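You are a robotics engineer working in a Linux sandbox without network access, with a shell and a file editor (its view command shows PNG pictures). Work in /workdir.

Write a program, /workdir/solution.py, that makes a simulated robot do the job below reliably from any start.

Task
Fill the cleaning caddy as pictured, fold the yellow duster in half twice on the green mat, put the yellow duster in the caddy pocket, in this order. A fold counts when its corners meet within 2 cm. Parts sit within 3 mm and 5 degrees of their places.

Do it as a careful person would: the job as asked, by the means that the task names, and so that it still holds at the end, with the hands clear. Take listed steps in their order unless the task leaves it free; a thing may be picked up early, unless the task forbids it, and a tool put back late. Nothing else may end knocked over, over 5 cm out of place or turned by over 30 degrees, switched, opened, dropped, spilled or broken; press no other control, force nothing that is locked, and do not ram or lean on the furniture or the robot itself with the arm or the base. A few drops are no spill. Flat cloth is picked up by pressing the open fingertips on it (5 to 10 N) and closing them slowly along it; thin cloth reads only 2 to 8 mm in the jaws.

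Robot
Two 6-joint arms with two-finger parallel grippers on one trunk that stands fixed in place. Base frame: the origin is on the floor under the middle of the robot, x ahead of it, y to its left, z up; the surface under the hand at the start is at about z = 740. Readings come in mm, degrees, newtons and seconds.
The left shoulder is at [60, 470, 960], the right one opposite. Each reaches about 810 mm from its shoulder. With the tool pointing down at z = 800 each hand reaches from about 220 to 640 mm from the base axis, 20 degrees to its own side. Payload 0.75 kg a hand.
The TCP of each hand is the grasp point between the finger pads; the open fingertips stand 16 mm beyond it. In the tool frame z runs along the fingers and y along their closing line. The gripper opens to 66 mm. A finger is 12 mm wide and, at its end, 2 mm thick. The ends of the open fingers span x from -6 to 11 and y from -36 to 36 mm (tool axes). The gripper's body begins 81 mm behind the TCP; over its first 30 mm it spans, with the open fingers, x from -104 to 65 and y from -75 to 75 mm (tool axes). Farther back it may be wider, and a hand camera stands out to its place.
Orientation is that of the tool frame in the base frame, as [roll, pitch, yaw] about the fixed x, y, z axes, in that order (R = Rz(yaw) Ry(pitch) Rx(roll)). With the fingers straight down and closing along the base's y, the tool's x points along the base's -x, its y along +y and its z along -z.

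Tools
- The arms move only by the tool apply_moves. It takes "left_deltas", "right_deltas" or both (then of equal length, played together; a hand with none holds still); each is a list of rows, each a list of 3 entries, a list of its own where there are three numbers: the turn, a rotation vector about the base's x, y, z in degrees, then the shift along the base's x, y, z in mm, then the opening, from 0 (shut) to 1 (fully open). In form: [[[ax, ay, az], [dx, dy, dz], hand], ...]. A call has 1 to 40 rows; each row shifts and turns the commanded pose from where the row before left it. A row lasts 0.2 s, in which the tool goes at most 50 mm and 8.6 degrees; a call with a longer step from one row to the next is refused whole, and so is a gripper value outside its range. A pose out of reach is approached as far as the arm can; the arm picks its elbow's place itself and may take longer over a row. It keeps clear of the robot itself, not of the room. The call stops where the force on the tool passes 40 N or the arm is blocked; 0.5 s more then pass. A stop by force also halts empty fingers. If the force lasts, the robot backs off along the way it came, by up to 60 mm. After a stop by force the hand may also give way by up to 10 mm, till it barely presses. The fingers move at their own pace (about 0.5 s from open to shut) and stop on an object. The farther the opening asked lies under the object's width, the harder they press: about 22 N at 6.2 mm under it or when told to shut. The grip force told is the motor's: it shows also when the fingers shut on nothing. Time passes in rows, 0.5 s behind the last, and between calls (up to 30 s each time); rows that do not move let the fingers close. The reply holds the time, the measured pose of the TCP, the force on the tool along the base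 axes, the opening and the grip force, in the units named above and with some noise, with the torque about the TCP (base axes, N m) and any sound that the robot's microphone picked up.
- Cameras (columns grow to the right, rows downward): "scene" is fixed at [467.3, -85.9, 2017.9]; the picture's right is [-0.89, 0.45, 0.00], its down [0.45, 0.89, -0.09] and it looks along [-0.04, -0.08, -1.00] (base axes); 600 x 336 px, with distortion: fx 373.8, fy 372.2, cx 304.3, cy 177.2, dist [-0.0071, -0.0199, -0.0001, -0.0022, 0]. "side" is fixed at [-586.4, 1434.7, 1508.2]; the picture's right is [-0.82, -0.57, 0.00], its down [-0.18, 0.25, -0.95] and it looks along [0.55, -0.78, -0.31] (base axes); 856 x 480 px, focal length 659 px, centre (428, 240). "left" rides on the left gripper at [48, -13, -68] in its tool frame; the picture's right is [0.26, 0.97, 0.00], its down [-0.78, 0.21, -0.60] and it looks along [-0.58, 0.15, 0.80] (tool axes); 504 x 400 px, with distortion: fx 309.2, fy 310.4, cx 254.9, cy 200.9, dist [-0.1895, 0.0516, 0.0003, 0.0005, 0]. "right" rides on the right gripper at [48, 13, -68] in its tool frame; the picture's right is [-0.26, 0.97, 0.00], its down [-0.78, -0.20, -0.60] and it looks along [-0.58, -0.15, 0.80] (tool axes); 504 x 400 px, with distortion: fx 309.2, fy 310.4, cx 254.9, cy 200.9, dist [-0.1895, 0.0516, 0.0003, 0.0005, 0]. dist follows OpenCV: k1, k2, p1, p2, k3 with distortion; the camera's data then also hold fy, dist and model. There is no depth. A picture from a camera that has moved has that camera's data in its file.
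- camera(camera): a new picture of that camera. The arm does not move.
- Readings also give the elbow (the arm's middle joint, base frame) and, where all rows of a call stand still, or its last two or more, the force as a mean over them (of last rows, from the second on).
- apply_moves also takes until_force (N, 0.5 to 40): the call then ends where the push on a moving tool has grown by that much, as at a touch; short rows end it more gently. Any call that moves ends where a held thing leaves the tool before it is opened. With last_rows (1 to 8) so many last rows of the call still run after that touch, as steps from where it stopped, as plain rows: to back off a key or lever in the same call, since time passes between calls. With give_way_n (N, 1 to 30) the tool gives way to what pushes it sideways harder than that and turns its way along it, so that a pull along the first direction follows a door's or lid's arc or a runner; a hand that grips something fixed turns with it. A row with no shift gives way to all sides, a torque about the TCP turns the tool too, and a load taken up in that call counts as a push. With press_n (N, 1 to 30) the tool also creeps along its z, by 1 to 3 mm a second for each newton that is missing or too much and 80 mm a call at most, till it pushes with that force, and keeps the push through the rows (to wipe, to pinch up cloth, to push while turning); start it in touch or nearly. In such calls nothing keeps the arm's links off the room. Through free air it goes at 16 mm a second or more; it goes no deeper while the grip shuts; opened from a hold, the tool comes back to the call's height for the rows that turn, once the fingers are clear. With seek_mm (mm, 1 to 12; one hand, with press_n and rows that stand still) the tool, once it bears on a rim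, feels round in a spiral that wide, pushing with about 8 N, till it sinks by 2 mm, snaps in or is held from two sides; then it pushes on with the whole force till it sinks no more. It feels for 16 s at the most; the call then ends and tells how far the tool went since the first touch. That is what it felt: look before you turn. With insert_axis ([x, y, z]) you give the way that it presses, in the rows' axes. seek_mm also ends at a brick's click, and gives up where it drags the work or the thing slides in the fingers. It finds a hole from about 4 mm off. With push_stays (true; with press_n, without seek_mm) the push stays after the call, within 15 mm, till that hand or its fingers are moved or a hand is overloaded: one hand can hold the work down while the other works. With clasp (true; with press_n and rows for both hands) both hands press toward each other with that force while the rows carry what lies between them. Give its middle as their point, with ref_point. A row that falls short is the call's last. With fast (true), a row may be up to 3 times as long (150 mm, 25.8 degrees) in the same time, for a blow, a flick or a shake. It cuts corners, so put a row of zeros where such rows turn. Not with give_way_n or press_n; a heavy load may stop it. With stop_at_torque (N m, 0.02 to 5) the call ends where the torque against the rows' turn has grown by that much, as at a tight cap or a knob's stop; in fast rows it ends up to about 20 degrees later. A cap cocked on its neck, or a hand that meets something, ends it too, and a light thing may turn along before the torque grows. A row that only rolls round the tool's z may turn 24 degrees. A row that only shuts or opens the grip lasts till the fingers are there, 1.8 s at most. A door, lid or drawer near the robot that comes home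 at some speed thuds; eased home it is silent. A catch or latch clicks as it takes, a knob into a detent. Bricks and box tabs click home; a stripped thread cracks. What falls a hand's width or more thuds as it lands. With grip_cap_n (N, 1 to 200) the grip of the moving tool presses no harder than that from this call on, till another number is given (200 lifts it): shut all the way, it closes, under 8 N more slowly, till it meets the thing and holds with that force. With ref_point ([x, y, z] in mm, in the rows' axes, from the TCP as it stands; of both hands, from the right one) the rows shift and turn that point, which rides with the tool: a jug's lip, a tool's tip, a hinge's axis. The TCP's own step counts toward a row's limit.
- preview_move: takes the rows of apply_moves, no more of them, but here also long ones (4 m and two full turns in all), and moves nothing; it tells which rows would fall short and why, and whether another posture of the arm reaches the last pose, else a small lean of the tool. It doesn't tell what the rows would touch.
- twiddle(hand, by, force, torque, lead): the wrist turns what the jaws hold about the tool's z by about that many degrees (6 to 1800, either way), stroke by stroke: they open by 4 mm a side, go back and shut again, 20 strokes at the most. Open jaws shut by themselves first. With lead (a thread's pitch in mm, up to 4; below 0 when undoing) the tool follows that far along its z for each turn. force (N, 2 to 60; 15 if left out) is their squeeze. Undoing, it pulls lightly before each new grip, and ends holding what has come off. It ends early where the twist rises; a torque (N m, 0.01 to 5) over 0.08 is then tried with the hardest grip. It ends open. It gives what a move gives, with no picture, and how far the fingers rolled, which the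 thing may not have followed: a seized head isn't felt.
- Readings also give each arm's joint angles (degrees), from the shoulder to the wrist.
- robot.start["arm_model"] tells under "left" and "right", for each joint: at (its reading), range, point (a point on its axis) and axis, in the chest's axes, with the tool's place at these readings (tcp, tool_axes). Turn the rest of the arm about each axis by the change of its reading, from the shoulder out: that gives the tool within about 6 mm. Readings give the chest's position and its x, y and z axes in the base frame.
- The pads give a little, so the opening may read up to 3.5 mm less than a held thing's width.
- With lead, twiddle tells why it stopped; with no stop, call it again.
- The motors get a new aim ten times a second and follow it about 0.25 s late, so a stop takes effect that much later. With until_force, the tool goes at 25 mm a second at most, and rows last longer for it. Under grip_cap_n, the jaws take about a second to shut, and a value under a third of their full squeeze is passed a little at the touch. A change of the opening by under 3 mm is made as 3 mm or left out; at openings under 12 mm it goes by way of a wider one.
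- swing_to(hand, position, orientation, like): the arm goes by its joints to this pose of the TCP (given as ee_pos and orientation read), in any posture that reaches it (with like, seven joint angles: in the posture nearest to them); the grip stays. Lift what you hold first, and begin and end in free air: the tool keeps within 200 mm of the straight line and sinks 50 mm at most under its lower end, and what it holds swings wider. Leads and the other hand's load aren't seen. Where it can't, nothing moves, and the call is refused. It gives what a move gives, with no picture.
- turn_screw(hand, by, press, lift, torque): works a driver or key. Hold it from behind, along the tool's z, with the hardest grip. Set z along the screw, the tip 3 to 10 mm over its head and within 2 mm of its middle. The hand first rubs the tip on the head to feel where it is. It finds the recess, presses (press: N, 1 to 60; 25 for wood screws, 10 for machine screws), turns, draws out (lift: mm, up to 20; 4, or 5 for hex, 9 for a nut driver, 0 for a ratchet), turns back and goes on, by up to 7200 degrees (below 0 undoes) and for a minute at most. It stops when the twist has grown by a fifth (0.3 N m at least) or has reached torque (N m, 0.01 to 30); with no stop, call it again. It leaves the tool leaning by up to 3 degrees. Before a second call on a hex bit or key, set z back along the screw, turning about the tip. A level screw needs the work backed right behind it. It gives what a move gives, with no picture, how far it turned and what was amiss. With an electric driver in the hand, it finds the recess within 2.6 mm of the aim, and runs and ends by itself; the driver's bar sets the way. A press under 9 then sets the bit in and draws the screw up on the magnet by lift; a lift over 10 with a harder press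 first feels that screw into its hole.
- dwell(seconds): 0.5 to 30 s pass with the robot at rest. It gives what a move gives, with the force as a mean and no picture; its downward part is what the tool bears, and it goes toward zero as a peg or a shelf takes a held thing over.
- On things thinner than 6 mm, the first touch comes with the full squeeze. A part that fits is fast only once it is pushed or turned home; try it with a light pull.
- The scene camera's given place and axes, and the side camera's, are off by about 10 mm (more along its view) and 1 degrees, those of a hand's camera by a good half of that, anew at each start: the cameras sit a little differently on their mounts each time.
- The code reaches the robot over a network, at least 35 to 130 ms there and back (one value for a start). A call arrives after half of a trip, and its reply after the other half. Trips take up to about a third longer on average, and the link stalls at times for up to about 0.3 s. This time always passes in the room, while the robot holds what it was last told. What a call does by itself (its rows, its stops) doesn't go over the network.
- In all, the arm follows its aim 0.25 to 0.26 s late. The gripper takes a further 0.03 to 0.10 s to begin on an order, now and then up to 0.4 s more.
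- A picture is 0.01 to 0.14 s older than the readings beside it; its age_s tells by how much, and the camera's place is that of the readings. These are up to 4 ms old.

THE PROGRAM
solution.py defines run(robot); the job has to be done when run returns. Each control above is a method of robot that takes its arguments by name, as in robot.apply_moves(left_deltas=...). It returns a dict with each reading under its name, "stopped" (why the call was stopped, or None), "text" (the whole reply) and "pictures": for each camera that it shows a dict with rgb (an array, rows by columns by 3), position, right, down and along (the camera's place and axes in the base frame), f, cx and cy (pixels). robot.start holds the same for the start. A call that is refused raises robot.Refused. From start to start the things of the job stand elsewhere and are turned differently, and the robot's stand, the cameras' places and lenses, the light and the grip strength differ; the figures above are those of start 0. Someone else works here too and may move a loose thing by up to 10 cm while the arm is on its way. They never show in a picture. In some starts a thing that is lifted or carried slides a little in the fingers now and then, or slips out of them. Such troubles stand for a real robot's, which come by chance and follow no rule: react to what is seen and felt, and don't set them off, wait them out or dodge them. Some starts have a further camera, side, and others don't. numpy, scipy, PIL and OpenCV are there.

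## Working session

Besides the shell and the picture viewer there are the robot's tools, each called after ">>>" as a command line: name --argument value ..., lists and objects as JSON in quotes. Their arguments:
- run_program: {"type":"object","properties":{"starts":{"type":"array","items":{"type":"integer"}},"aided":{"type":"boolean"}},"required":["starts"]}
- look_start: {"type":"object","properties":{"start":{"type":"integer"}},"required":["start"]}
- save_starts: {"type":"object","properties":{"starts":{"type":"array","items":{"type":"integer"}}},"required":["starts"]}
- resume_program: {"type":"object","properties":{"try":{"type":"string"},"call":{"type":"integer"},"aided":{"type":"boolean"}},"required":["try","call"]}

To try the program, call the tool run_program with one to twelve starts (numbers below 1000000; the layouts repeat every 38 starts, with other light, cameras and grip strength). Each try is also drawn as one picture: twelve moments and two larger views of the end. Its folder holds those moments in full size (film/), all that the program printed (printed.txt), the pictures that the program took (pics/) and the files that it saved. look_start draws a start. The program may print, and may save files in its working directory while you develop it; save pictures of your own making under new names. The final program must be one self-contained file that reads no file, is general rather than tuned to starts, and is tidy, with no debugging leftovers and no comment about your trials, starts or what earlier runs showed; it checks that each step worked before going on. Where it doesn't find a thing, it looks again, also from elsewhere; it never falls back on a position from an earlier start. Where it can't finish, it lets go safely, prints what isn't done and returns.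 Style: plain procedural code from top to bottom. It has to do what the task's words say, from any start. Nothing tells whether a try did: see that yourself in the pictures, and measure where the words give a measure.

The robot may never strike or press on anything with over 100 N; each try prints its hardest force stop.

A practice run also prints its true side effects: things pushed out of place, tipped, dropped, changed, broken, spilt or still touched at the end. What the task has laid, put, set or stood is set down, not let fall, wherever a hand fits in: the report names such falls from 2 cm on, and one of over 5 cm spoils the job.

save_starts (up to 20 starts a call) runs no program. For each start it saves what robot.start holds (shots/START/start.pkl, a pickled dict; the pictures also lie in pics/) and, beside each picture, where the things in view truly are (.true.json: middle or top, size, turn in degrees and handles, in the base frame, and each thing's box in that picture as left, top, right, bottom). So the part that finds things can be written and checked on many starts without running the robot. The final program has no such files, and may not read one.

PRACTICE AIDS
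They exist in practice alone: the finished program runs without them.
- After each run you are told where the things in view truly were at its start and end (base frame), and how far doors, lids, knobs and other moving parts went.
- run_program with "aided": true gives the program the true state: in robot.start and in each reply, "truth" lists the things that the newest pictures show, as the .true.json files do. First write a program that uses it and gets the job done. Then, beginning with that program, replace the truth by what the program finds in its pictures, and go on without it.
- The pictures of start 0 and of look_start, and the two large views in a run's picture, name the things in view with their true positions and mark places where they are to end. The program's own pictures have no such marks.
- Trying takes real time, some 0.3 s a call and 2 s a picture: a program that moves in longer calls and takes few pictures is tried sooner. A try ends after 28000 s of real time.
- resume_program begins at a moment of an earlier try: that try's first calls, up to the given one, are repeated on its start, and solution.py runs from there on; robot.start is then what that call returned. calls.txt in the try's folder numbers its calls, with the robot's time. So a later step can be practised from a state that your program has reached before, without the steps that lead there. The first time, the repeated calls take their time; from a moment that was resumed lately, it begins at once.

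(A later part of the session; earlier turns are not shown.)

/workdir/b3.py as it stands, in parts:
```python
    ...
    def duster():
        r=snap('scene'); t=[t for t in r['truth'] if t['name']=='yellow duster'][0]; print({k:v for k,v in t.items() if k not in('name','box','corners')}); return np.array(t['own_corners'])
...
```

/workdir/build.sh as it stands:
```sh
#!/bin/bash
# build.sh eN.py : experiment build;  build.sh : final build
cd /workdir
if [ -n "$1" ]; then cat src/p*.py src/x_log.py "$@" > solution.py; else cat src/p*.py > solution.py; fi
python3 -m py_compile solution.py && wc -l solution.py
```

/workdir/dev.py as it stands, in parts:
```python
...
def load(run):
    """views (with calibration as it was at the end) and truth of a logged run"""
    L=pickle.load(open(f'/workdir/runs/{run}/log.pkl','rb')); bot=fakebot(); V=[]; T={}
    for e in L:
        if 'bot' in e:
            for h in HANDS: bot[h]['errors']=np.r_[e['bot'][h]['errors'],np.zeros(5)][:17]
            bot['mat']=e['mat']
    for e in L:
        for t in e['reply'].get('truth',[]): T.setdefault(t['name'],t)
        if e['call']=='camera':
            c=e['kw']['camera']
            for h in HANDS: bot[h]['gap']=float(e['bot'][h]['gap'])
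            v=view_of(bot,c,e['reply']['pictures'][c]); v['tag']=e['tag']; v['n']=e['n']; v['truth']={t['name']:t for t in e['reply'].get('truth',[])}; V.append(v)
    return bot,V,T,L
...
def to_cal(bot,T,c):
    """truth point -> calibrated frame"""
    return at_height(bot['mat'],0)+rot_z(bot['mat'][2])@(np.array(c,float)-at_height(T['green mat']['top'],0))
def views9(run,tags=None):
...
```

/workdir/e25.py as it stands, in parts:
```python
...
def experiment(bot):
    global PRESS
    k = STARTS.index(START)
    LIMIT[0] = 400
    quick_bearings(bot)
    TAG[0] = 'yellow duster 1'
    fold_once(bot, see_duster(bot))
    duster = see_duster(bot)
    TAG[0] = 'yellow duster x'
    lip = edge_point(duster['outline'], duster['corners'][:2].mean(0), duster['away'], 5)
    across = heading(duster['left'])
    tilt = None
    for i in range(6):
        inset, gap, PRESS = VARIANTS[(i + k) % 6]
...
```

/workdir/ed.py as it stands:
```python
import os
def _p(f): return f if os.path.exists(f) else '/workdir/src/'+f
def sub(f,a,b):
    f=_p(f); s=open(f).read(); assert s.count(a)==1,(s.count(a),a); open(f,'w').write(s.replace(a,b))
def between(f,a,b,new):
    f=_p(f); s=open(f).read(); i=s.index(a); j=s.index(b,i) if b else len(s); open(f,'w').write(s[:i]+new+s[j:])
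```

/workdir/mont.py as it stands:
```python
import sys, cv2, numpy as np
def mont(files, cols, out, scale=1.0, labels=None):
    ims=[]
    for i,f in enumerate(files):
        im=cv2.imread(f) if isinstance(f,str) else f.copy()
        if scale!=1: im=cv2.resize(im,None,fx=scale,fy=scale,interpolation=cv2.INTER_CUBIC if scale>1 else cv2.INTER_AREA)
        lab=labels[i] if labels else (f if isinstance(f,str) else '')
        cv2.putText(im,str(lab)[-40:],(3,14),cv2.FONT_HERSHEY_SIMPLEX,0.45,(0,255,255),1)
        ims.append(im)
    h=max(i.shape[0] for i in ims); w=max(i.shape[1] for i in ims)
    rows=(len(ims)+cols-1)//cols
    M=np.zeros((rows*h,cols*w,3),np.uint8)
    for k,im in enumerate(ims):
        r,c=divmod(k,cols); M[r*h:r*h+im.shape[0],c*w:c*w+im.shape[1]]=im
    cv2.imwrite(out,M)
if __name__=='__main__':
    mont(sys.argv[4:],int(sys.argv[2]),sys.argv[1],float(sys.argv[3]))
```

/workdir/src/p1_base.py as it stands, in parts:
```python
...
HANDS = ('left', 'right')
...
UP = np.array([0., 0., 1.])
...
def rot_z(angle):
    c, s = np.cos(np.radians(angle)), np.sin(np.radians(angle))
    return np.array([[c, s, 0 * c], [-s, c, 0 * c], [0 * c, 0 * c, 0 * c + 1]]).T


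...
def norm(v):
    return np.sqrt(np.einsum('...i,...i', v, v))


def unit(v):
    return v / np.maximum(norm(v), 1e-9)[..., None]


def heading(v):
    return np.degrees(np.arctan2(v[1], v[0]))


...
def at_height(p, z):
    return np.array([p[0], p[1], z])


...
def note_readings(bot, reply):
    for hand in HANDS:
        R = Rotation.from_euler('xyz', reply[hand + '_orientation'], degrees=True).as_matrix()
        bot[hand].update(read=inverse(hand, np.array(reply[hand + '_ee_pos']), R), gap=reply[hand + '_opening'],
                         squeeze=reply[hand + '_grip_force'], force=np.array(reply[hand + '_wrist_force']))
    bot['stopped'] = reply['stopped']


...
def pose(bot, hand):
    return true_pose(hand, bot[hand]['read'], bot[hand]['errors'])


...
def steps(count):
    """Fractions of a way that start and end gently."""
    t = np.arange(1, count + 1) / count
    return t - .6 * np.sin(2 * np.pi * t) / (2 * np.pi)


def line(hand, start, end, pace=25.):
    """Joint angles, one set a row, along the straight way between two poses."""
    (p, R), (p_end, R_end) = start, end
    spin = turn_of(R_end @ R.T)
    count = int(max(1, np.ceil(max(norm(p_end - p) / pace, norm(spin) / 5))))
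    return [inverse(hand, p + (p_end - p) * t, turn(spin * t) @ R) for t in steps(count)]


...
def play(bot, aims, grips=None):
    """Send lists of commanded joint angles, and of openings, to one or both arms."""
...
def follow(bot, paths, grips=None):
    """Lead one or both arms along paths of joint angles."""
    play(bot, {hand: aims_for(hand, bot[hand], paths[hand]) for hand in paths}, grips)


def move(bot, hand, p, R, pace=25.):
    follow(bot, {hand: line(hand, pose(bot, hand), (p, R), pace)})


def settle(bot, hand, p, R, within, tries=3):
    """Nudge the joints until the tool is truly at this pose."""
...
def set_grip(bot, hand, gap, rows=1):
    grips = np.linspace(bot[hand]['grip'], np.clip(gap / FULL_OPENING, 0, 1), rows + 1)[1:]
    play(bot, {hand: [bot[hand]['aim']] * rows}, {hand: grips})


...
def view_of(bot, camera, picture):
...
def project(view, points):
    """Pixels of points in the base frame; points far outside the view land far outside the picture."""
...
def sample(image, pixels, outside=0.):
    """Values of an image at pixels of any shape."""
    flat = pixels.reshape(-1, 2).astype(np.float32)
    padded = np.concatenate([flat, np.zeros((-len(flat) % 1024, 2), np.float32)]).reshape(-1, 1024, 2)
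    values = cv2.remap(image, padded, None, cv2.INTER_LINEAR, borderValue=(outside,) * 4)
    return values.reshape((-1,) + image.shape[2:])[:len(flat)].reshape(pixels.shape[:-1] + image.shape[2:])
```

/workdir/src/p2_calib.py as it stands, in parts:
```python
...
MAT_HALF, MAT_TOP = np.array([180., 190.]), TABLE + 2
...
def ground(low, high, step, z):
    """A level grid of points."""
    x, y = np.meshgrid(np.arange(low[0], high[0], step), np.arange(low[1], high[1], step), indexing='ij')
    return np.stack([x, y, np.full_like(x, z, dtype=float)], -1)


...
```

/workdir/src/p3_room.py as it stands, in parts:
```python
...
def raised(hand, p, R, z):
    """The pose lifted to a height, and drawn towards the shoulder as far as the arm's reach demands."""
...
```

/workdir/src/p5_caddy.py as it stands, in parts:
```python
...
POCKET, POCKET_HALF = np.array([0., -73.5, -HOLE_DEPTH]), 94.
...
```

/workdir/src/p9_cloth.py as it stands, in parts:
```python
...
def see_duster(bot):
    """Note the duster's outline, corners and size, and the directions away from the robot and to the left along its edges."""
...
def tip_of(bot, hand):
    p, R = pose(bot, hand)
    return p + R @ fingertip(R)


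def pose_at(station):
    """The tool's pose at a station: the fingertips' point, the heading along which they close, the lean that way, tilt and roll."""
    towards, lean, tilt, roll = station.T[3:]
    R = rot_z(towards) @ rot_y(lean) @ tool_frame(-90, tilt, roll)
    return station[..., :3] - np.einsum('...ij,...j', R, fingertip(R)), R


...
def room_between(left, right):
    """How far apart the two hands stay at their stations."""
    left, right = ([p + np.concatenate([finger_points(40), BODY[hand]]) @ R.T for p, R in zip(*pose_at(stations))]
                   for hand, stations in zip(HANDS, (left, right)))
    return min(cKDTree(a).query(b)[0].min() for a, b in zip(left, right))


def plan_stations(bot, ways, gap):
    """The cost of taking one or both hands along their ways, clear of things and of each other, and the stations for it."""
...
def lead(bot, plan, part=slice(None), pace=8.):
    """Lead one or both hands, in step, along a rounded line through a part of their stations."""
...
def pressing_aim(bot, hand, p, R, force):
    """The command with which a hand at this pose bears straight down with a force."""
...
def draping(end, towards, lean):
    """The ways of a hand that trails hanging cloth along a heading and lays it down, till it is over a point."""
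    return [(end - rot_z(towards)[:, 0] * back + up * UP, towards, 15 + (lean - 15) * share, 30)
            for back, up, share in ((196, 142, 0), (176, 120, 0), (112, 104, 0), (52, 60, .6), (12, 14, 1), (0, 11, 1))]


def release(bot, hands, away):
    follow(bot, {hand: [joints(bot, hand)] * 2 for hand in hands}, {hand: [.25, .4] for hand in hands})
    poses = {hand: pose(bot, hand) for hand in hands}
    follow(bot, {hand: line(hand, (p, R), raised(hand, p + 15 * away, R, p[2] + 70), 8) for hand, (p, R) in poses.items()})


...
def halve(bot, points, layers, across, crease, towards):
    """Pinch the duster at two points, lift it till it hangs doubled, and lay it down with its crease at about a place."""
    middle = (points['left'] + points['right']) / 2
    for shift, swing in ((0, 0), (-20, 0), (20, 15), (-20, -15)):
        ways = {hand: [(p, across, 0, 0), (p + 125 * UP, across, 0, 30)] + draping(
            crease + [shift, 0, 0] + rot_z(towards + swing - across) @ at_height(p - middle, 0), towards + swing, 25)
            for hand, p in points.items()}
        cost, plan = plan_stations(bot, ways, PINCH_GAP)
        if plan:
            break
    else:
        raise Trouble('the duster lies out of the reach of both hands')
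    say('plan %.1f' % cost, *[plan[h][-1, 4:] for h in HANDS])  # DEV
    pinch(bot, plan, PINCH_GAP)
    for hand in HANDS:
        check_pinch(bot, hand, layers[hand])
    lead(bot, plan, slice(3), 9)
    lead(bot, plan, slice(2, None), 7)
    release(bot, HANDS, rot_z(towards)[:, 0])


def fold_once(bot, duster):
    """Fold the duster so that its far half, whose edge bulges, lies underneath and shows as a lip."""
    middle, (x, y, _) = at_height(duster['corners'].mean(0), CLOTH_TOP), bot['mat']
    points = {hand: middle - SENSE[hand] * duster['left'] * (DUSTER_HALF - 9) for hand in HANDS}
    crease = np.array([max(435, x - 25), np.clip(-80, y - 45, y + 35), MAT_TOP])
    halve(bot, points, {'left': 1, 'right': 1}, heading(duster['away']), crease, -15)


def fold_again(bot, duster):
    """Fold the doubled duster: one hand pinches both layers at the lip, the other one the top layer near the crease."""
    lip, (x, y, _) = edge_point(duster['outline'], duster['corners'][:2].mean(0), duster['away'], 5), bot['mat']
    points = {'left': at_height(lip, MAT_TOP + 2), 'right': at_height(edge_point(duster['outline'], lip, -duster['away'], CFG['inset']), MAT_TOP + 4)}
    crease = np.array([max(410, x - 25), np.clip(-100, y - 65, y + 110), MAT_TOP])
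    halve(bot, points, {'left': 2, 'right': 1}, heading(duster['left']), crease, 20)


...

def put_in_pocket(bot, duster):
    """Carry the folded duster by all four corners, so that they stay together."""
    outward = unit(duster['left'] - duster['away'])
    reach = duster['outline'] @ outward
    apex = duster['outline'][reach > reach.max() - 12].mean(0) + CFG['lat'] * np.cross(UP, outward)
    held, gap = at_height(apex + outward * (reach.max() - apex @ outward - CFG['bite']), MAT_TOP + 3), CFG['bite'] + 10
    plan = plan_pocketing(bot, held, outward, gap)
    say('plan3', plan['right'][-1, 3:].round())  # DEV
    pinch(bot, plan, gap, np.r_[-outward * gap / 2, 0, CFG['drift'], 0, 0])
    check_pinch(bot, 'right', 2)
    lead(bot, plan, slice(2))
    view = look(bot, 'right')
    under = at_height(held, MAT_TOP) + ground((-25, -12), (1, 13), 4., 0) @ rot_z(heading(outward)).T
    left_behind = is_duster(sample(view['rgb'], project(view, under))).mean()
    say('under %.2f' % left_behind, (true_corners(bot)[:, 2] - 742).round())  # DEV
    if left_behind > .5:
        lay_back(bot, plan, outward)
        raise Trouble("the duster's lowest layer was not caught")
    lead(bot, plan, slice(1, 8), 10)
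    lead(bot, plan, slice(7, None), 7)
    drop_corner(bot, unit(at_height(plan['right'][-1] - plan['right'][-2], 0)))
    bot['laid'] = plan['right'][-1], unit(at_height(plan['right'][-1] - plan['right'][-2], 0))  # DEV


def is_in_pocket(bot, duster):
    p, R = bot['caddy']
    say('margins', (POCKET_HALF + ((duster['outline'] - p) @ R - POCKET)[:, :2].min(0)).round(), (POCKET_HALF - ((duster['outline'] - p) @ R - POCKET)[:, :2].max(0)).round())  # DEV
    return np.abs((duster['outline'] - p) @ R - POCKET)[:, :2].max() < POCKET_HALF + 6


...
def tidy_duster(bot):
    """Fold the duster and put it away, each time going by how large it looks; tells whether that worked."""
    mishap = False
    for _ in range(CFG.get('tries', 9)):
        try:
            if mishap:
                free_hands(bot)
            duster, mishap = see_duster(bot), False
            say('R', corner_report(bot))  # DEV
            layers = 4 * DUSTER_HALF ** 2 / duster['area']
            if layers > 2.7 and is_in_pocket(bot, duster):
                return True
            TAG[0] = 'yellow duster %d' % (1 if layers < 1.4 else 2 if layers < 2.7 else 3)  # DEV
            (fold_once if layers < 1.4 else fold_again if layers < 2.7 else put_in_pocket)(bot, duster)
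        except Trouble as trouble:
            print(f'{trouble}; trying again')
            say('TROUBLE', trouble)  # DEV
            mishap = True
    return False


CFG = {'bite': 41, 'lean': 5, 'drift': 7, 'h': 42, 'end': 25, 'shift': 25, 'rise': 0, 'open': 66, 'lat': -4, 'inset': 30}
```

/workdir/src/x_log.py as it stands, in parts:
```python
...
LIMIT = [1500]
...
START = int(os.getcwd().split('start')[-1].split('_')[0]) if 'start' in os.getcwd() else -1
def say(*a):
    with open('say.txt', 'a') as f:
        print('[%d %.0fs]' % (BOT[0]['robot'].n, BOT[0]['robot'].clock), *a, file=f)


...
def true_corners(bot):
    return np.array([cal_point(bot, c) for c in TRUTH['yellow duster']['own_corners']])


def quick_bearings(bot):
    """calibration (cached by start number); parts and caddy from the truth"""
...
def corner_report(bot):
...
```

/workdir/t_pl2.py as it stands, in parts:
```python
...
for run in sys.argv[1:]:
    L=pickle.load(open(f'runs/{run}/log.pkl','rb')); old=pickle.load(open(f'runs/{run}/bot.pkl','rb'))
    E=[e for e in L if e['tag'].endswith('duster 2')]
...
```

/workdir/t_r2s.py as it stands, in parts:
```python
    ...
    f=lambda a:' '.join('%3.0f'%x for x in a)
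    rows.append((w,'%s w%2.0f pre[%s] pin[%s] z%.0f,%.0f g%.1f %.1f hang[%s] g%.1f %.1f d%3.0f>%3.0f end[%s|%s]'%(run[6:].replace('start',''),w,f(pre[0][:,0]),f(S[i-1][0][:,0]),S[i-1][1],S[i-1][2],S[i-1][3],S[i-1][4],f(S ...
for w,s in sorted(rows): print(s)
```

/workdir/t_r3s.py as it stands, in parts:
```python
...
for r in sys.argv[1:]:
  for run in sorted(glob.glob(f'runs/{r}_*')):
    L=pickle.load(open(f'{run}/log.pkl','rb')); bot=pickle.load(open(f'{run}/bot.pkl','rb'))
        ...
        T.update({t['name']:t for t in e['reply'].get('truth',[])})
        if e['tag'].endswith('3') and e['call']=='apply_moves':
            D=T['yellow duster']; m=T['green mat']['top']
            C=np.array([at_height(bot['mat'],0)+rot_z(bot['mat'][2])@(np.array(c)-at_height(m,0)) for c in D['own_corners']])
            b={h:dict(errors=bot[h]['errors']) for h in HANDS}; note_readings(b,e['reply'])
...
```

```bash
cd /workdir; python3 t_r2s.py 041; for s in 0 1 7 19 22 16 9 8 38 39 45 2; do echo "$s: $(grep -h "\] R \[\|TROUBLE\|under\|margins" runs/041_start$s/say.txt | cut -d' ' -f3- | uniq | tr '\n' ';')"; done
```

```text
41_19 w13 pre[ -3   6   4   3] pin[ -2   3  -0   0] z2,1 g3.1 3.4 hang[ -6  -1   8  10] g2.8 1.8 d113>114 end[ -9   1  -2|  6   6  -3]
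41_1 w14 pre[ -5   8   3   3] pin[ -6   2  -3  -0] z3,1 g3.9 5.0 hang[ -1   5   7   7] g3.6 2.0 d111>114 end[ -7   4   0|  6   2  -5]
41_45 w15 pre[ -5   5   6   5] pin[ -3   2   1   4] z2,2 g3.2 2.0 hang[ -5   5  12  14] g3.0 2.0 d113>114 end[-11  -0  -1|  7   2  -4]
41_9 w16 pre[ -1   5   4  -1] pin[ -7  -2  -1  -1] z2,2 g3.5 1.9 hang[ -4  -1  10   4] g3.2 1.9 d110>112 end[-10  -3   1|  5   2  -6]
41_38 w16 pre[ -5  11   2   0] pin[ -6   5  -4  -4] z3,1 g6.1 6.5 hang[ -7   1   8  12] g3.7 2.0 d111>113 end[-12  -2  -4|  8   6  -2]
41_7 w18 pre[ -1   7   3   0] pin[ -4   2   1   1] z4,2 g3.3 1.8 hang[ -6  -1   8   9] g3.1 1.8 d114>115 end[-16  -5  -1|  7   3  -4]
41_39 w19 pre[ -1   9   1  -1] pin[ -5   2  -1  -1] z3,0 g3.7 3.7 hang[ -8   1   9   5] g3.3 1.9 d112>113 end[-12   0   1|  8   4  -5]
41_2 w20 pre[ -2   7   7   2] pin[ -1   3   1  -1] z3,1 g2.9 3.3 hang[ -8  -2   5   3] g2.6 1.8 d115>113 end[-11  -0   4|  9   4  -5]
41_22 w20 pre[ -0   8   3  -2] pin[ -4   0   0  -3] z3,0 g3.4 3.8 hang[ -5  -1  12   8] g3.0 1.9 d112>113 end[-15  -5   2|  6   2  -4]
41_0 w21 pre[ -3  16  -5  -6] pin[ -3  11  -2  -3] z3,3 g4.2 7.6 hang[ 12  15   2   1] g3.8 3.4 d112>113 end[ 15  20   1| 11   3  -1]
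41_8 w22 pre[  0  11  -0  -1] pin[ -2   4   1   2] z3,3 g3.4 3.4 hang[-12  -4   5  -1] g3.1 2.3 d115>114 end[-12   1   6|  6   2  -7]
41_16 w23 pre[ -3  10  -2  -5] pin[ -6   3  -3  -4] z3,1 g3.4 3.9 hang[ -3   2  11   5] g3.1 1.7 d113>114 end[-13   1   6|  8  -1  -5]
0: R [-18 -16   1] [ 5 13  1] z746 max 21;margins [-390.  -73.] [401.  81.];under 1.00 [ 1. 82. 78. 82.];TROUBLE the duster's lowest layer was not caught;margins [-393.  -65.] [401.  81.];R [-9 -9  0] [ 0 16  6] z748 max 18;
1: R [ 1 -4  4] [-9  1  4] z749 max 14;margins [301. 151.] [-292. -131.];under 0.18 [80. 88. 82. 75.];margins [11.  5.] [19. 27.];R [11 -2 11] [-7  8  7] z765 max 23;
7: R [7 2 4] [-16  -6   2] z749 max 18;margins [-273.   28.] [287.  -2.];under 0.08 [ 81. 101. 102.  77.];margins [20. 28.] [ 6. 14.];R [14 -2  4] [-9  1  3] z763 max 23;
19: R [ 1 -5  4] [-11  -3   1] z749 max 13;margins [-401.   -2.] [430.  31.];under 0.20 [ 77. 100.  78.  75.];margins [25. 28.] [8. 7.];R [ 4 -1  4] [-8  3  2] z754 max 12;
22: R [6 2 1] [-15  -4   4] z749 max 20;margins [-273.   50.] [300. -11.];under 0.00 [ 80. 104.  99.  74.];margins [26. 28.] [ 2. 13.];R [10 -4  1] [-12  -3   3] z759 max 21;
16: R [ 4  0 -1] [-15   1   8] z749 max 23;margins [392. 277.] [-370. -253.];under 0.96 [ 2. 85. 82. 72.];TROUBLE the duster's lowest layer was not caught;margins [393. 285.] [-370. -246.];R [10 -6  1] [-12   1   4] z756 max 22;
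9: R [4 1 3] [-10  -4   5] z750 max 16;margins [351. 198.] [-323. -166.];under 0.08 [ 75.  96. 100.  75.];margins [14.  8.] [20. 29.];R [ 6 -4  5] [-15  -3   5] z761 max 24;
8: R [ 4 -2  1] [-12  -1   9] z749 max 22;margins [-263.  -19.] [268.  36.];under 0.00 [75. 93. 99. 73.];margins [23. 24.] [ 9. 11.];R [8 0 3] [-5  4  9] z754 max 16;
38: R [ 3 -3  4] [-14  -6  -1] z749 max 16;margins [-388.  -72.] [402.  90.];under 0.10 [74. 90. 85. 77.];margins [20. 26.] [13.  9.];R [ 7 -6  7] [-18   0   3] z754 max 22;
39: R [ 3 -3  2] [-14  -3   4] z749 max 19;margins [307. 151.] [-290. -130.];under 0.20 [79. 89. 85. 77.];margins [3. 4.] [19. 23.];R [ 2 -5  3] [-5 10  9] z752 max 16;
45: R [ 3 -1  4] [-13  -2   2] z750 max 15;margins [-273.   25.] [288.   3.];under 0.31 [ 77. 102.  81.  74.];margins [18. 24.] [11. 10.];R [  0 -14   3] [-6  8  6] z761 max 22;
2: R [ 2 -3  0] [-13  -4   6] z749 max 20;margins [298.  94.] [-273.  -68.];under 0.20 [77. 88. 85. 74.];margins [ 6. 11.] [28. 25.];R [  4 -11   0] [-7  2  4] z759 max 18;
```

```bash
cd /workdir; cat > t_r1s.py <<'EOF'
"""one line per fold 1"""
from dev import *
import glob
rows=[]
for r in sys.argv[1:]:
  for run in sorted(glob.glob(f'runs/{r}_*')):
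    L=pickle.load(open(f'{run}/log.pkl','rb')); bot=pickle.load(open(f'{run}/bot.pkl','rb'))
    T={}; S=[]
    for e in L:
        T.update({t['name']:t for t in e['reply'].get('truth',[])})
        if e['tag'].endswith('duster 1') and e['call']=='apply_moves':
            D=T['yellow duster']; m=T['green mat']['top']
            C=np.array([at_height(bot['mat'],0)+rot_z(bot['mat'][2])@(np.array(c)-at_height(m,0)) for c in D['own_corners']])
            b={h:dict(errors=bot[h]['errors']) for h in HANDS}; note_readings(b,e['reply'])
            l,r_=tip_of(b,'left'),tip_of(b,'right')
            ax=unit(at_height(r_-l,0)); F=np.c_[np.cross(UP,ax),ax,UP]
            S.append((np.r_[(C[[0,3]]-l)@F,(C[[1,2]]-r_)@F],l[2]-742,r_[2]-742,b['left']['gap'],b['right']['gap'],norm((r_-l)[:2]),[pose(b,h)[1][:,2]@F for h in HANDS]))
    hang=[i for i,s in enumerate(S) if s[1]>120 and s[3]<9 and s[4]<9]
    if not hang: continue
    i=hang[0]
    f=lambda a:' '.join('%.0f'%x for x in a)
    end=S[min(i+3,len(S)-1)][0]; last=S[i+1]
    print(run[6:].replace('start',''),'g%.1f %.1f'%S[i-1][3:5],'hang',' | '.join(f(c) for c in S[i][0]),'  laid',' | '.join(f(c[:2]) for c in last[0]),'lean',f([np.degrees(np.arcsin(-z[0])) for z in last[6]]),'  end',f((end[1]-end[0])[:2]),'|',f((end[3]-end[2])[:2]))
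EOF
python3 t_r1s.py 041 039
```

```text
41_0 g4.9 4.9 hang -1 -9 -129 | 14 -5 -123 | -12 8 -123 | 4 10 -129   laid -0 -9 | 16 -5 | -14 8 | 1 10 lean 14 15   end 19 0 | 1 -0
41_1 g3.1 2.5 hang -1 -8 -129 | 7 -4 -125 | -10 10 -123 | -5 13 -129   laid -0 -8 | 8 -5 | -8 10 | -1 12 lean 15 15   end 13 2 | -0 2
41_16 g2.0 2.2 hang -2 -9 -129 | 6 -5 -126 | -12 10 -123 | -2 13 -129   laid -3 -9 | 4 -5 | -9 9 | 1 12 lean 14 15   end 13 3 | 2 1
41_19 g3.8 2.2 hang -4 -11 -127 | 7 -7 -125 | -11 7 -123 | -8 10 -129   laid -2 -12 | 10 -7 | -8 7 | -5 10 lean 15 15   end 9 2 | 1 2
41_2 g2.0 2.2 hang -12 -11 -127 | 7 -5 -125 | -12 7 -123 | -7 10 -128   laid -11 -10 | 7 -6 | -8 6 | 0 10 lean 15 15   end 9 5 | 4 3
41_22 g2.1 3.0 hang -13 -14 -127 | 9 -7 -126 | -11 8 -122 | -2 13 -127   laid -126 -14 | -118 -8 | -125 6 | -119 11 lean 0 25   end 8 6 | 5 5
41_38 g2.4 2.4 hang -0 -9 -128 | 14 -6 -123 | -10 9 -123 | -3 10 -129   laid -0 -9 | 13 -6 | -11 9 | -3 10 lean 14 15   end 16 3 | 1 2
41_39 g2.2 2.2 hang -10 -11 -128 | 3 -8 -126 | -12 7 -122 | -1 11 -128   laid -8 -11 | 3 -7 | -12 8 | 2 10 lean 15 15   end 11 2 | 1 2
41_45 g4.8 4.5 hang 3 -10 -130 | 14 -6 -125 | -9 10 -122 | -5 11 -128   laid 2 -9 | 11 -7 | -6 8 | -2 9 lean 15 15   end 9 3 | 1 3
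41_7 g4.4 2.2 hang -6 -12 -129 | -2 -8 -128 | -9 8 -123 | -3 10 -128   laid -6 -12 | -3 -8 | -6 7 | 0 10 lean 15 15   end 8 3 | 3 2
41_8 g4.7 4.7 hang -0 -10 -131 | 10 -8 -126 | -10 7 -125 | 1 10 -131   laid -6 -11 | 8 -8 | -8 8 | 3 9 lean 15 15   end 11 2 | 0 1
41_9 g4.2 2.2 hang 16 -11 -125 | 17 -6 -124 | -10 7 -124 | 0 10 -128   laid -126 -14 | -118 -9 | -125 6 | -121 11 lean -5 25   end 7 5 | 4 4
39_0 g4.9 2.3 hang 1 -10 -128 | 13 -7 -122 | -6 8 -123 | 9 9 -129   laid 1 -10 | 14 -7 | -6 8 | 7 9 lean 14 15   end 21 -0 | 1 -1
39_1 g2.5 2.5 hang -13 -9 -129 | -1 -4 -125 | -13 10 -125 | -2 13 -129   laid -11 -8 | 2 -4 | -11 9 | 0 12 lean 15 15   end 17 3 | 3 2
39_13 g2.0 2.2 hang -5 -13 -128 | -2 -8 -126 | -11 6 -123 | -3 11 -128   laid -5 -13 | -2 -8 | -7 6 | 2 10 lean 15 15   end 9 4 | 1 3
39_15 g2.1 2.9 hang -13 -14 -125 | -8 -8 -125 | -9 5 -125 | -2 9 -129   laid -126 -15 | -117 -11 | -125 4 | -125 7 lean -5 25   end 9 4 | 1 3
39_16 g2.2 2.2 hang -6 -10 -129 | 4 -7 -125 | -15 9 -123 | -6 11 -129   laid -9 -10 | -2 -7 | -10 9 | -0 11 lean 14 15   end 9 3 | 1 2
39_19 g2.2 2.2 hang -15 -13 -128 | 2 -9 -124 | -15 8 -122 | -1 10 -128   laid -13 -12 | 3 -8 | -13 8 | -1 10 lean 15 15   end 15 2 | 3 1
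39_2 g2.2 2.2 hang -10 -11 -128 | 3 -6 -125 | -10 8 -124 | 2 12 -129   laid -9 -10 | 5 -7 | -9 8 | 1 11 lean 15 15   end 10 4 | 2 3
39_20 g4.5 3.1 hang -12 -10 -128 | -6 -6 -126 | -12 8 -123 | -4 11 -128   laid -11 -11 | -6 -6 | -12 8 | -3 12 lean 15 15   end 16 2 | 1 1
39_22 g4.2 5.1 hang -12 -11 -128 | 6 -8 -126 | -11 8 -122 | 0 10 -128   laid -125 -13 | -117 -9 | -125 6 | -121 9 lean 0 25   end 8 4 | 4 3
39_4 g3.6 2.2 hang -14 -11 -128 | 1 -8 -127 | -15 8 -122 | -3 10 -128   laid -13 -11 | 7 -8 | -11 8 | 1 11 lean 15 15   end 7 3 | 3 2
39_7 g2.2 2.2 hang -3 -10 -129 | 11 -6 -127 | -9 8 -123 | -5 11 -129   laid -1 -11 | 12 -6 | -7 8 | -3 11 lean 15 15   end 8 3 | 2 3
39_9 g3.8 2.2 hang 17 -12 -124 | 19 -7 -123 | -11 6 -124 | 0 9 -129   laid -125 -14 | -118 -9 | -125 7 | -123 10 lean -5 25   end 7 3 | 2 3
```

```bash
cd /workdir; python3 - <<'EOF'
s=open('t_r1s.py').read()
s=s.replace("last=S[i+1]","j=max(k for k,s in enumerate(S) if s[3]<9 and s[4]<9); last=S[j]; end=S[-1][0]")
s=s.replace("'hang',' | '.join(f(c) for c in S[i][0]),","'dz',f([S[i][0][1,2]-S[i][0][0,2],S[i][0][3,2]-S[i][0][2,2]]),'z',f(last[1:3]),'d',f([S[i-1][5],last[5]]),'tilt',f([np.degrees(np.arcsin(z[1])) for z in last[6]]),")
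open('t_r1s.py','w').write(s)
EOF
python3 t_r1s.py 041 039 037 | sort -t_ -k2 -n
```

```text
37_0 g4.6 3.0 dz 5 -5 z 12 10 d 263 264 tilt 18 -0   laid -122 -12 | -104 -10 | -126 4 | -125 5 lean -5 25   end 17 2 | 0 1
39_0 g4.9 2.3 dz 6 -6 z 10 10 d 264 263 tilt 18 -0   laid -127 -13 | -106 -13 | -126 6 | -126 5 lean -4 25   end 20 5 | 1 -1
41_0 g4.9 4.9 dz 6 -6 z 11 10 d 263 263 tilt 18 -0   laid -125 -13 | -106 -11 | -126 6 | -125 6 lean -4 25   end 18 5 | 1 -0
37_1 g4.2 3.1 dz 5 -3 z 9 11 d 263 261 tilt 6 -0   laid -121 -15 | -104 -12 | -126 5 | -126 7 lean -5 25   end 17 3 | 1 2
39_1 g2.5 2.5 dz 4 -4 z 9 12 d 264 261 tilt 6 -0   laid -122 -15 | -104 -12 | -127 6 | -124 8 lean -5 25   end 16 7 | 2 3
41_1 g3.1 2.5 dz 4 -6 z 12 11 d 263 261 tilt 6 -0   laid -125 -14 | -112 -12 | -126 6 | -127 8 lean -5 25   end 12 5 | -1 2
37_2 g2.2 2.2 dz 2 -6 z 11 11 d 263 263 tilt 6 0   laid -126 -13 | -115 -10 | -125 5 | -123 8 lean -5 25   end 11 4 | 2 3
39_2 g2.2 2.2 dz 3 -5 z 11 11 d 262 262 tilt 6 -0   laid -126 -13 | -116 -11 | -125 6 | -123 9 lean -5 25   end 9 6 | 1 3
41_2 g2.0 2.2 dz 2 -5 z 10 11 d 263 263 tilt 6 -0   laid -127 -13 | -117 -8 | -125 5 | -121 10 lean -5 25   end 8 7 | 3 5
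37_4 g3.1 2.2 dz 1 -6 z 10 11 d 264 264 tilt 6 -0   laid -127 -14 | -118 -11 | -125 5 | -124 6 lean 5 25   end 8 3 | 1 2
39_4 g3.6 2.2 dz 1 -6 z 11 11 d 263 263 tilt 6 -0   laid -126 -12 | -118 -9 | -125 7 | -123 9 lean 5 25   end 6 5 | 2 3
37_7 g4.8 3.3 dz 1 -6 z 11 11 d 264 262 tilt 6 0   laid -125 -15 | -116 -10 | -125 5 | -123 8 lean 0 25   end 9 4 | 1 3
39_7 g2.2 2.2 dz 2 -6 z 11 11 d 262 263 tilt 6 -0   laid -124 -14 | -116 -11 | -125 4 | -124 7 lean -0 25   end 7 5 | 1 3
41_7 g4.4 2.2 dz 1 -5 z 11 10 d 263 262 tilt 6 -0   laid -125 -14 | -117 -11 | -125 6 | -123 8 lean 0 25   end 7 5 | 2 3
41_8 g4.7 4.7 dz 5 -6 z 11 11 d 262 263 tilt 6 0   laid -127 -13 | -116 -11 | -124 6 | -124 7 lean 5 25   end 10 5 | -0 1
37_9 g3.8 2.9 dz 2 -4 z 10 11 d 263 260 tilt 6 -0   laid -125 -16 | -119 -13 | -125 6 | -125 9 lean -5 25   end 6 4 | 1 3
39_9 g3.8 2.2 dz 1 -5 z 10 12 d 262 262 tilt 6 -0   laid -125 -14 | -118 -9 | -125 7 | -123 10 lean -5 25   end 6 5 | 1 3
41_9 g4.2 2.2 dz 1 -4 z 10 11 d 263 261 tilt 6 -0   laid -126 -14 | -118 -9 | -125 6 | -121 11 lean -5 25   end 5 7 | 3 5
37_13 g2.0 2.2 dz 3 -6 z 11 11 d 264 261 tilt 6 -0   laid -127 -14 | -119 -11 | -125 7 | -126 9 lean 5 25   end 9 3 | 1 3
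39_13 g2.0 2.2 dz 2 -5 z 11 11 d 264 262 tilt 6 0   laid -128 -15 | -119 -11 | -126 6 | -124 9 lean 5 25   end 8 6 | 0 3
37_15 g3.4 4.4 dz 0 -6 z 11 10 d 263 262 tilt 0 -0   laid -126 -15 | -117 -11 | -125 6 | -123 9 lean -5 25   end 9 3 | 2 3
39_15 g2.1 2.9 dz 0 -4 z 11 10 d 264 262 tilt 0 -0   laid -126 -15 | -117 -11 | -125 4 | -125 7 lean -5 25   end 8 6 | -0 3
37_16 g2.2 2.8 dz 3 -4 z 10 10 d 261 260 tilt 21 0   laid -125 -14 | -105 -14 | -126 7 | -125 6 lean -5 25   end 19 1 | 1 -1
39_16 g2.2 2.2 dz 4 -6 z 12 11 d 263 262 tilt 21 -0   laid -125 -13 | -115 -11 | -126 6 | -124 8 lean -4 25   end 8 5 | 1 2
41_16 g2.0 2.2 dz 3 -6 z 11 11 d 263 263 tilt 21 0   laid -127 -12 | -114 -10 | -126 6 | -123 8 lean -5 25   end 12 6 | 2 2
37_19 g2.2 2.2 dz 3 -8 z 10 10 d 262 262 tilt 9 -0   laid -125 -13 | -106 -13 | -126 6 | -124 6 lean -4 25   end 19 0 | 2 -1
39_19 g2.2 2.2 dz 4 -6 z 11 11 d 263 261 tilt 9 0   laid -127 -14 | -113 -11 | -125 8 | -123 8 lean -5 25   end 14 6 | 2 2
41_19 g3.8 2.2 dz 2 -6 z 11 11 d 264 262 tilt 9 -0   laid -126 -14 | -116 -11 | -125 5 | -125 7 lean -5 25   end 8 4 | 0 2
37_20 g4.5 3.2 dz 1 -3 z 11 12 d 263 262 tilt 6 -0   laid -127 -13 | -118 -11 | -127 7 | -125 9 lean -5 25   end 8 3 | 1 2
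39_20 g4.5 3.1 dz 2 -5 z 11 11 d 263 263 tilt 6 0   laid -121 -15 | -105 -13 | -127 4 | -126 5 lean -5 25   end 15 6 | 1 1
37_22 g3.5 2.2 dz 2 -5 z 11 11 d 263 263 tilt 3 0   laid -125 -13 | -118 -8 | -124 5 | -119 10 lean -0 25   end 8 5 | 5 5
39_22 g4.2 5.1 dz 2 -6 z 11 11 d 263 263 tilt 3 0   laid -125 -13 | -117 -9 | -125 6 | -121 9 lean 0 25   end 7 6 | 3 4
41_22 g2.1 3.0 dz 1 -5 z 11 11 d 263 262 tilt 3 0   laid -126 -14 | -118 -8 | -125 6 | -119 11 lean 0 25   end 6 8 | 4 6
41_38 g2.4 2.4 dz 5 -6 z 12 12 d 262 262 tilt 18 -0   laid -122 -15 | -105 -12 | -126 5 | -124 6 lean -5 25   end 15 7 | 1 2
41_39 g2.2 2.2 dz 2 -6 z 10 10 d 263 262 tilt 6 -0   laid -127 -13 | -116 -11 | -124 6 | -124 8 lean -5 25   end 10 5 | 1 2
41_45 g4.8 4.5 dz 5 -6 z 10 11 d 262 264 tilt 6 0   laid -127 -11 | -119 -9 | -126 7 | -125 8 lean 5 25   end 8 5 | -0 3
```

```bash
cd /workdir; cat t_top.py | head -30; cat > t_q.py <<'EOF'
from dev import *
ims=[];lab=[]
for run in sys.argv[2:]:
    L=pickle.load(open(f'runs/{run}/log.pkl','rb')); bot=pickle.load(open(f'runs/{run}/bot.pkl','rb'))
    e=[e for e in L if e['call']=='camera' and e['kw']['camera']=='scene' and e['tag'].endswith('duster '+sys.argv[1])][-1]
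    v=view_of(bot,'scene',e['reply']['pictures']['scene'])
    D=[t for t in e['reply']['truth'] if t['name']=='yellow duster'][0]; m=[t for t in e['reply']['truth'] if t['name']=='green mat'][0]['top']
    C=np.array([at_height(bot['mat'],0)+rot_z(bot['mat'][2])@(np.array(c)-at_height(m,0)) for c in D['own_corners']])
    c=at_height(bot['mat'],0)+rot_z(bot['mat'][2])@(np.array(D['centre'])-at_height(m,0))
    lo=c[:2]-[150,200]; g=ground(lo,lo+[300,400],.8,744)
    im=np.clip(sample(v['rgb'],project(v,g))[...,::-1],0,255).astype(np.uint8).copy()
    for i,k in enumerate(C):
        u=((k[:2]-lo)/.8)[::-1].astype(int); cv2.circle(im,tuple(map(int,u)),2,[(0,0,255),(255,0,0),(255,0,255),(0,0,0)][i],-1)
    ims.append(im[::-1,::-1].copy()); lab.append(run)
mont(ims,3,'v/a.png',1,lab)
EOF
python3 t_q.py 1 039_start20 037_start20 041_start38 041_start0 037_start19 041_start19
```

```text
"""rectified scene views of the duster at each see_duster with true corners"""
from dev import *
ims=[];lab=[]
for run in sys.argv[2:]:
    run,tags=run.split(':')
    L=pickle.load(open(f'runs/{run}/log.pkl','rb')); bot=pickle.load(open(f'runs/{run}/bot.pkl','rb'))
    T={}
    for i,e in enumerate(L):
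        T.update({t['name']:t for t in e['reply'].get('truth',[])})
        if e['call']=='camera' and e['kw']['camera']=='scene' and str(e['n']) in tags.split(','):
            v=view_of(bot,'scene',e['reply']['pictures']['scene']); D=T['yellow duster']; m=T['green mat']['top']
            cal=lambda c:at_height(bot['mat'],0)+rot_z(bot['mat'][2])@(np.array(c)-at_height(m,0))
            c=cal(D['centre']); g=ground(c[:2]-120,c[:2]+120,.75,745)
            im=np.uint8(np.clip(sample(v['rgb'],project(v,g)),0,255))[...,::-1].copy()
            for k,q in enumerate(D['own_corners']):
                q=cal(q); j=np.unravel_index(norm(g[...,:2]-q[:2]).argmin(),g.shape[:2]); cv2.putText(im,str(k),(int(j[1])-3,int(j[0])+4),0,.35,(255,0,0))
            ims.append(im); lab.append(run+' '+str(e['n']))
mont(ims,4,sys.argv[1],1,lab)
```

View /workdir/v/a.png

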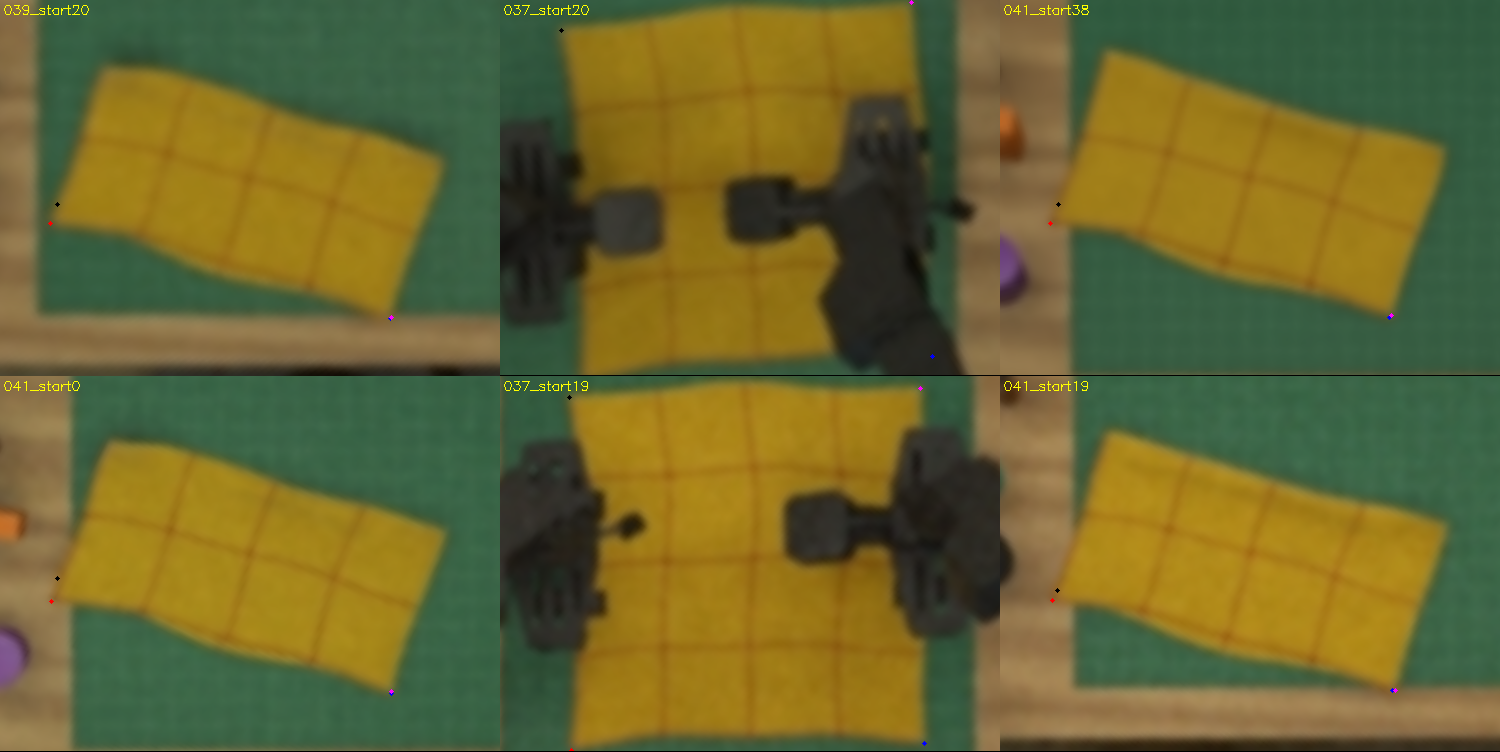

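```bash
cd /workdir; cat > t_pl3.py <<'EOF'
from dev import *
import dev
dev.say=lambda *a:None
dev.obstacles=lambda bot:[]
dev.clearance=lambda *a:100
def cost(points,across,crease,tw):
    middle=(points['left']+points['right'])/2
    ways={hand:[(p,across,0,0),(p+125*UP,across,0,30)]+draping(crease+rot_z(tw-across)@at_height(p-middle,0),tw,25) for hand,p in points.items()}
    c,plan=plan_stations({},ways,41)
    return '%4.1f'%c+(' t%2.0f,%3.0f l%3.0f r%2.0f'%(plan['left'][0,5],plan['right'][0,5],plan['left'][-1,4],room_between(plan['left'],plan['right'])) if plan else ' '*17)
for x,y in ((460,-135),(510,-135),(410,-185),(460,-85),(460,15)):
  for tw in (-15,-8,0):
    s,c=np.sin(np.radians(-tw)),np.cos(np.radians(tw))
    cy=np.clip(-80,y-45,y+190-141*c-196*s-4)
    for cx in (max(420,x-180+125*c+141*s),max(435,x-25)):
        crease=np.array([cx,cy,742.]); d=rot_z(tw)[:,0]
        mid=np.array([x,y,743.]); left=rot_z(4)[:,1]
        f1=cost({'left':mid+132*left,'right':mid-132*left},4,crease,tw)
        f2=cost({'left':crease-125*d+2*UP,'right':crease-20*d+4*UP},tw+90,np.array([max(410,x-25),np.clip(-100,y-65,y+110),742.]),20)
        print(x,y,'tw',tw,'crease %.0f %.0f'%(cx,cy),'| fold1',f1,'| fold2',f2)
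EOF
python3 t_pl3.py
```

```text
460 -135 tw -15 crease 437 -136 | fold1  4.8 t15,  0 l -5 r76 | fold2  8.2 t30,  0 l 20 r32
460 -135 tw -15 crease 435 -136 | fold1  4.8 t12,  0 l -5 r70 | fold2  8.1 t30,  0 l 20 r32
460 -135 tw -8 crease 423 -116 | fold1  4.0 t 9,  0 l -5 r65 | fold2  8.2 t30,  0 l 20 r32
460 -135 tw -8 crease 435 -116 | fold1  4.1 t 9,  0 l -5 r65 | fold2  8.2 t30,  0 l 20 r32
460 -135 tw 0 crease 420 -90 | fold1  3.7 t 9,  0 l 10 r65 | fold2  8.3 t30,  0 l 20 r32
460 -135 tw 0 crease 435 -90 | fold1  3.8 t 9,  0 l  5 r65 | fold2  8.3 t30,  0 l 20 r32
510 -135 tw -15 crease 487 -136 | fold1  inf                  | fold2  8.8 t39,  0 l 15 r47
510 -135 tw -15 crease 485 -136 | fold1  inf                  | fold2  8.8 t39,  0 l 15 r47
510 -135 tw -8 crease 473 -116 | fold1  5.8 t24,  0 l -5 r97 | fold2  8.9 t39,  0 l 15 r47
510 -135 tw -8 crease 485 -116 | fold1  6.0 t24,  0 l -5 r97 | fold2  8.9 t39,  0 l 15 r47
510 -135 tw 0 crease 455 -90 | fold1  5.4 t24,  0 l 10 r97 | fold2  8.9 t33,  0 l  5 r38
510 -135 tw 0 crease 485 -90 | fold1  5.7 t24,  0 l  5 r97 | fold2  inf                 
410 -185 tw -15 crease 420 -186 | fold1  6.5 t27,  0 l -5 r105 | fold2  inf                 
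410 -185 tw -15 crease 435 -186 | fold1  7.9 t39,  0 l -5 r136 | fold2  inf                 
410 -185 tw -8 crease 420 -166 | fold1  4.8 t15,  0 l -5 r76 | fold2  inf                 
410 -185 tw -8 crease 435 -166 | fold1  5.1 t18,  0 l -5 r83 | fold2  inf                 
410 -185 tw 0 crease 420 -140 | fold1  4.3 t15,  0 l  0 r76 | fold2  inf                 
410 -185 tw 0 crease 435 -140 | fold1  4.5 t15,  0 l -5 r76 | fold2  inf                 
460 -85 tw -15 crease 437 -86 | fold1  3.4 t 6,  0 l -5 r60 | fold2  8.0 t30,  0 l 20 r32
460 -85 tw -15 crease 435 -86 | fold1  3.3 t 6,  0 l -5 r60 | fold2  8.0 t30,  0 l 20 r32
460 -85 tw -8 crease 423 -80 | fold1  3.1 t 6,  0 l  0 r60 | fold2  8.1 t30,  0 l 20 r32
460 -85 tw -8 crease 435 -80 | fold1  3.2 t 6,  0 l  0 r60 | fold2  8.1 t30,  0 l 20 r32
460 -85 tw 0 crease 420 -80 | fold1  3.0 t 6,  0 l 10 r60 | fold2  8.2 t30,  0 l 20 r32
460 -85 tw 0 crease 435 -80 | fold1  3.1 t 6,  0 l  5 r60 | fold2  8.2 t30,  0 l 20 r32
460 15 tw -15 crease 437 -30 | fold1  3.1 t 6,  0 l  5 r60 | fold2  8.2 t27,  0 l 25 r28
460 15 tw -15 crease 435 -30 | fold1  3.0 t 6,  0 l  5 r60 | fold2  8.2 t27,  0 l 25 r28
460 15 tw -8 crease 423 -30 | fold1  2.8 t 6,  0 l 10 r60 | fold2  8.2 t27,  0 l 25 r28
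460 15 tw -8 crease 435 -30 | fold1  2.9 t 6,  0 l 10 r60 | fold2  8.2 t27,  0 l 25 r28
460 15 tw 0 crease 420 -30 | fold1  2.8 t 6,  0 l 20 r60 | fold2  8.2 t27,  0 l 25 r28
460 15 tw 0 crease 435 -30 | fold1  2.9 t 6,  0 l 15 r60 | fold2  8.2 t27,  0 l 25 r28
```

```bash
cd /workdir; python3 - <<'EOF'
from ed import *
f='src/p9_cloth.py'
sub(f,"""    release(bot, HANDS, rot_z(towards)[:, 0])

""","""    release(bot, HANDS, rot_z(towards)[:, 0])
    return plan


def stroke(bot, hand, station, shift, force):
    \"\"\"Press the closed fingertips on the cloth at a station, slide them by a shift and lift them.\"\"\"
    p, R = pose_at(station)
    follow(bot, {hand: line(hand, pose(bot, hand), (p + 30 * UP, R), 12) + line(hand, (p + 30 * UP, R), (p + 5 * UP, R), 6)}, {hand: [0]})
    settle(bot, hand, p + 5 * UP, R, 1.5)
    start = tip_of(bot, hand)  # DEV
    shares, forces = np.r_[0, 0, 0, steps(6), 1, 1, 1], force * np.r_[0, .5, [1] * 8, .4, 0]
    play(bot, {hand: [pressing_aim(bot, hand, p + shift * share, R, push) for share, push in zip(shares, forces)]})
    say('stroke', tip_of(bot, hand) - start, bot[hand]['force'])  # DEV
    p, R = pose(bot, hand)
    move(bot, hand, *raised(hand, p, R, p[2] + 60), 8)

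""")
between(f,"    crease = np.array([max(435, x - 25)","def fold_again","""    crease = np.array([max(430, x - 40), max(-125, np.clip(-80, y - 45, y + 29)), MAT_TOP])
    station = halve(bot, points, {'left': 1, 'right': 1}, heading(duster['away']), crease, -5)['left'][-1]
    say('R1', fold_report(bot))  # DEV
    frame = rot_z(station[3])
    if CFG['drag']:
        stroke(bot, 'left', np.r_[at_height(station[:3] + frame @ [-50, -8, 0], MAT_TOP + 3), station[3], 0, station[5:]], frame[:, 0] * CFG['drag'], CFG['push'])
        say('R1', fold_report(bot))  # DEV


""")
sub(f,"duster['away'], 5), bot['mat']","duster['away'], CFG['lip']), bot['mat']")
sub(f,"'inset': 30}","'inset': 30, 'lip': 5, 'drag': 0, 'push': 3, 'sweep': 0}")
sub(f,"""    bot['laid'] = plan['right'][-1], unit(at_height(plan['right'][-1] - plan['right'][-2], 0))  # DEV
""","""    say('R3', corner_report(bot))  # DEV
    if CFG['sweep']:
        smooth_corner(bot, plan['right'][-1], unit(at_height(plan['right'][-1] - plan['right'][-2], 0)))
""")
sub(f,"def put_in_pocket(","""def smooth_corner(bot, station, outward):
    \"\"\"Sweep the closed fingertips out over the corner that was held, to lay its pleat flat.\"\"\"
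    floor = (bot['caddy'][0] + bot['caddy'][1] @ POCKET)[2]
    ways = [np.r_[at_height(station[:3] + outward * ahead, floor + up), station[3:]]
            for ahead, up in ((-15, 70), (-15, 25), (-12, CFG['sweep']), (20, CFG['sweep']), (50, CFG['sweep']), (54, 20), (54, 80))]
    set_grip(bot, 'right', 0)
    move(bot, 'right', *pose_at(ways[0]), 12)
    lead(bot, {'right': np.array(ways)}, pace=6)


def put_in_pocket(""")
EOF
cat >> src/x_log.py <<'EOF'


def fold_report(bot):
    T = true_corners(bot)
    F = rot_z(heading(T[0] - T[1]) - 90)
    return '%s %s' % (((T[3] - T[0]) @ F)[:2].round().astype(int), ((T[2] - T[1]) @ F)[:2].round().astype(int))
EOF
cat > e24.py <<'EOF'
STARTS = [0, 1, 7, 19, 22, 16, 9, 8, 20, 39, 4, 2]
VARIANTS = [dict(drag=10, push=3, lip=7), dict(drag=10, push=5, lip=7), dict(drag=14, push=3, lip=8), dict(drag=0)]


def experiment(bot):
    k = STARTS.index(START)
    LIMIT[0] = 300
    CFG.update(VARIANTS[k % 4], tries=3, sweep=(5, 8, 11)[k % 3])
    say('cfg', CFG['drag'], CFG['push'], CFG['sweep'])
    quick_bearings(bot)
    tidy_duster(bot)
    is_in_pocket(bot, see_duster(bot))
    say('R', corner_report(bot))
EOF
cat > t_l.sh <<'EOF'
#!/bin/bash
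# t_l.sh RUN : one line per start
for d in $(ls -d runs/$1_* | sort -t t -k3 -n); do echo "${d#*start}: $(grep -h "cfg\|\] R \[\|\] R[0-9]\|TROUBLE\|stroke\|Error\|gaps" $d/say.txt | cut -d' ' -f3- | uniq | tr -s ' ' | tr '\n' ';')"; done
EOF
chmod +x t_l.sh; ./build.sh e24.py
```

```text
2154 solution.py
```

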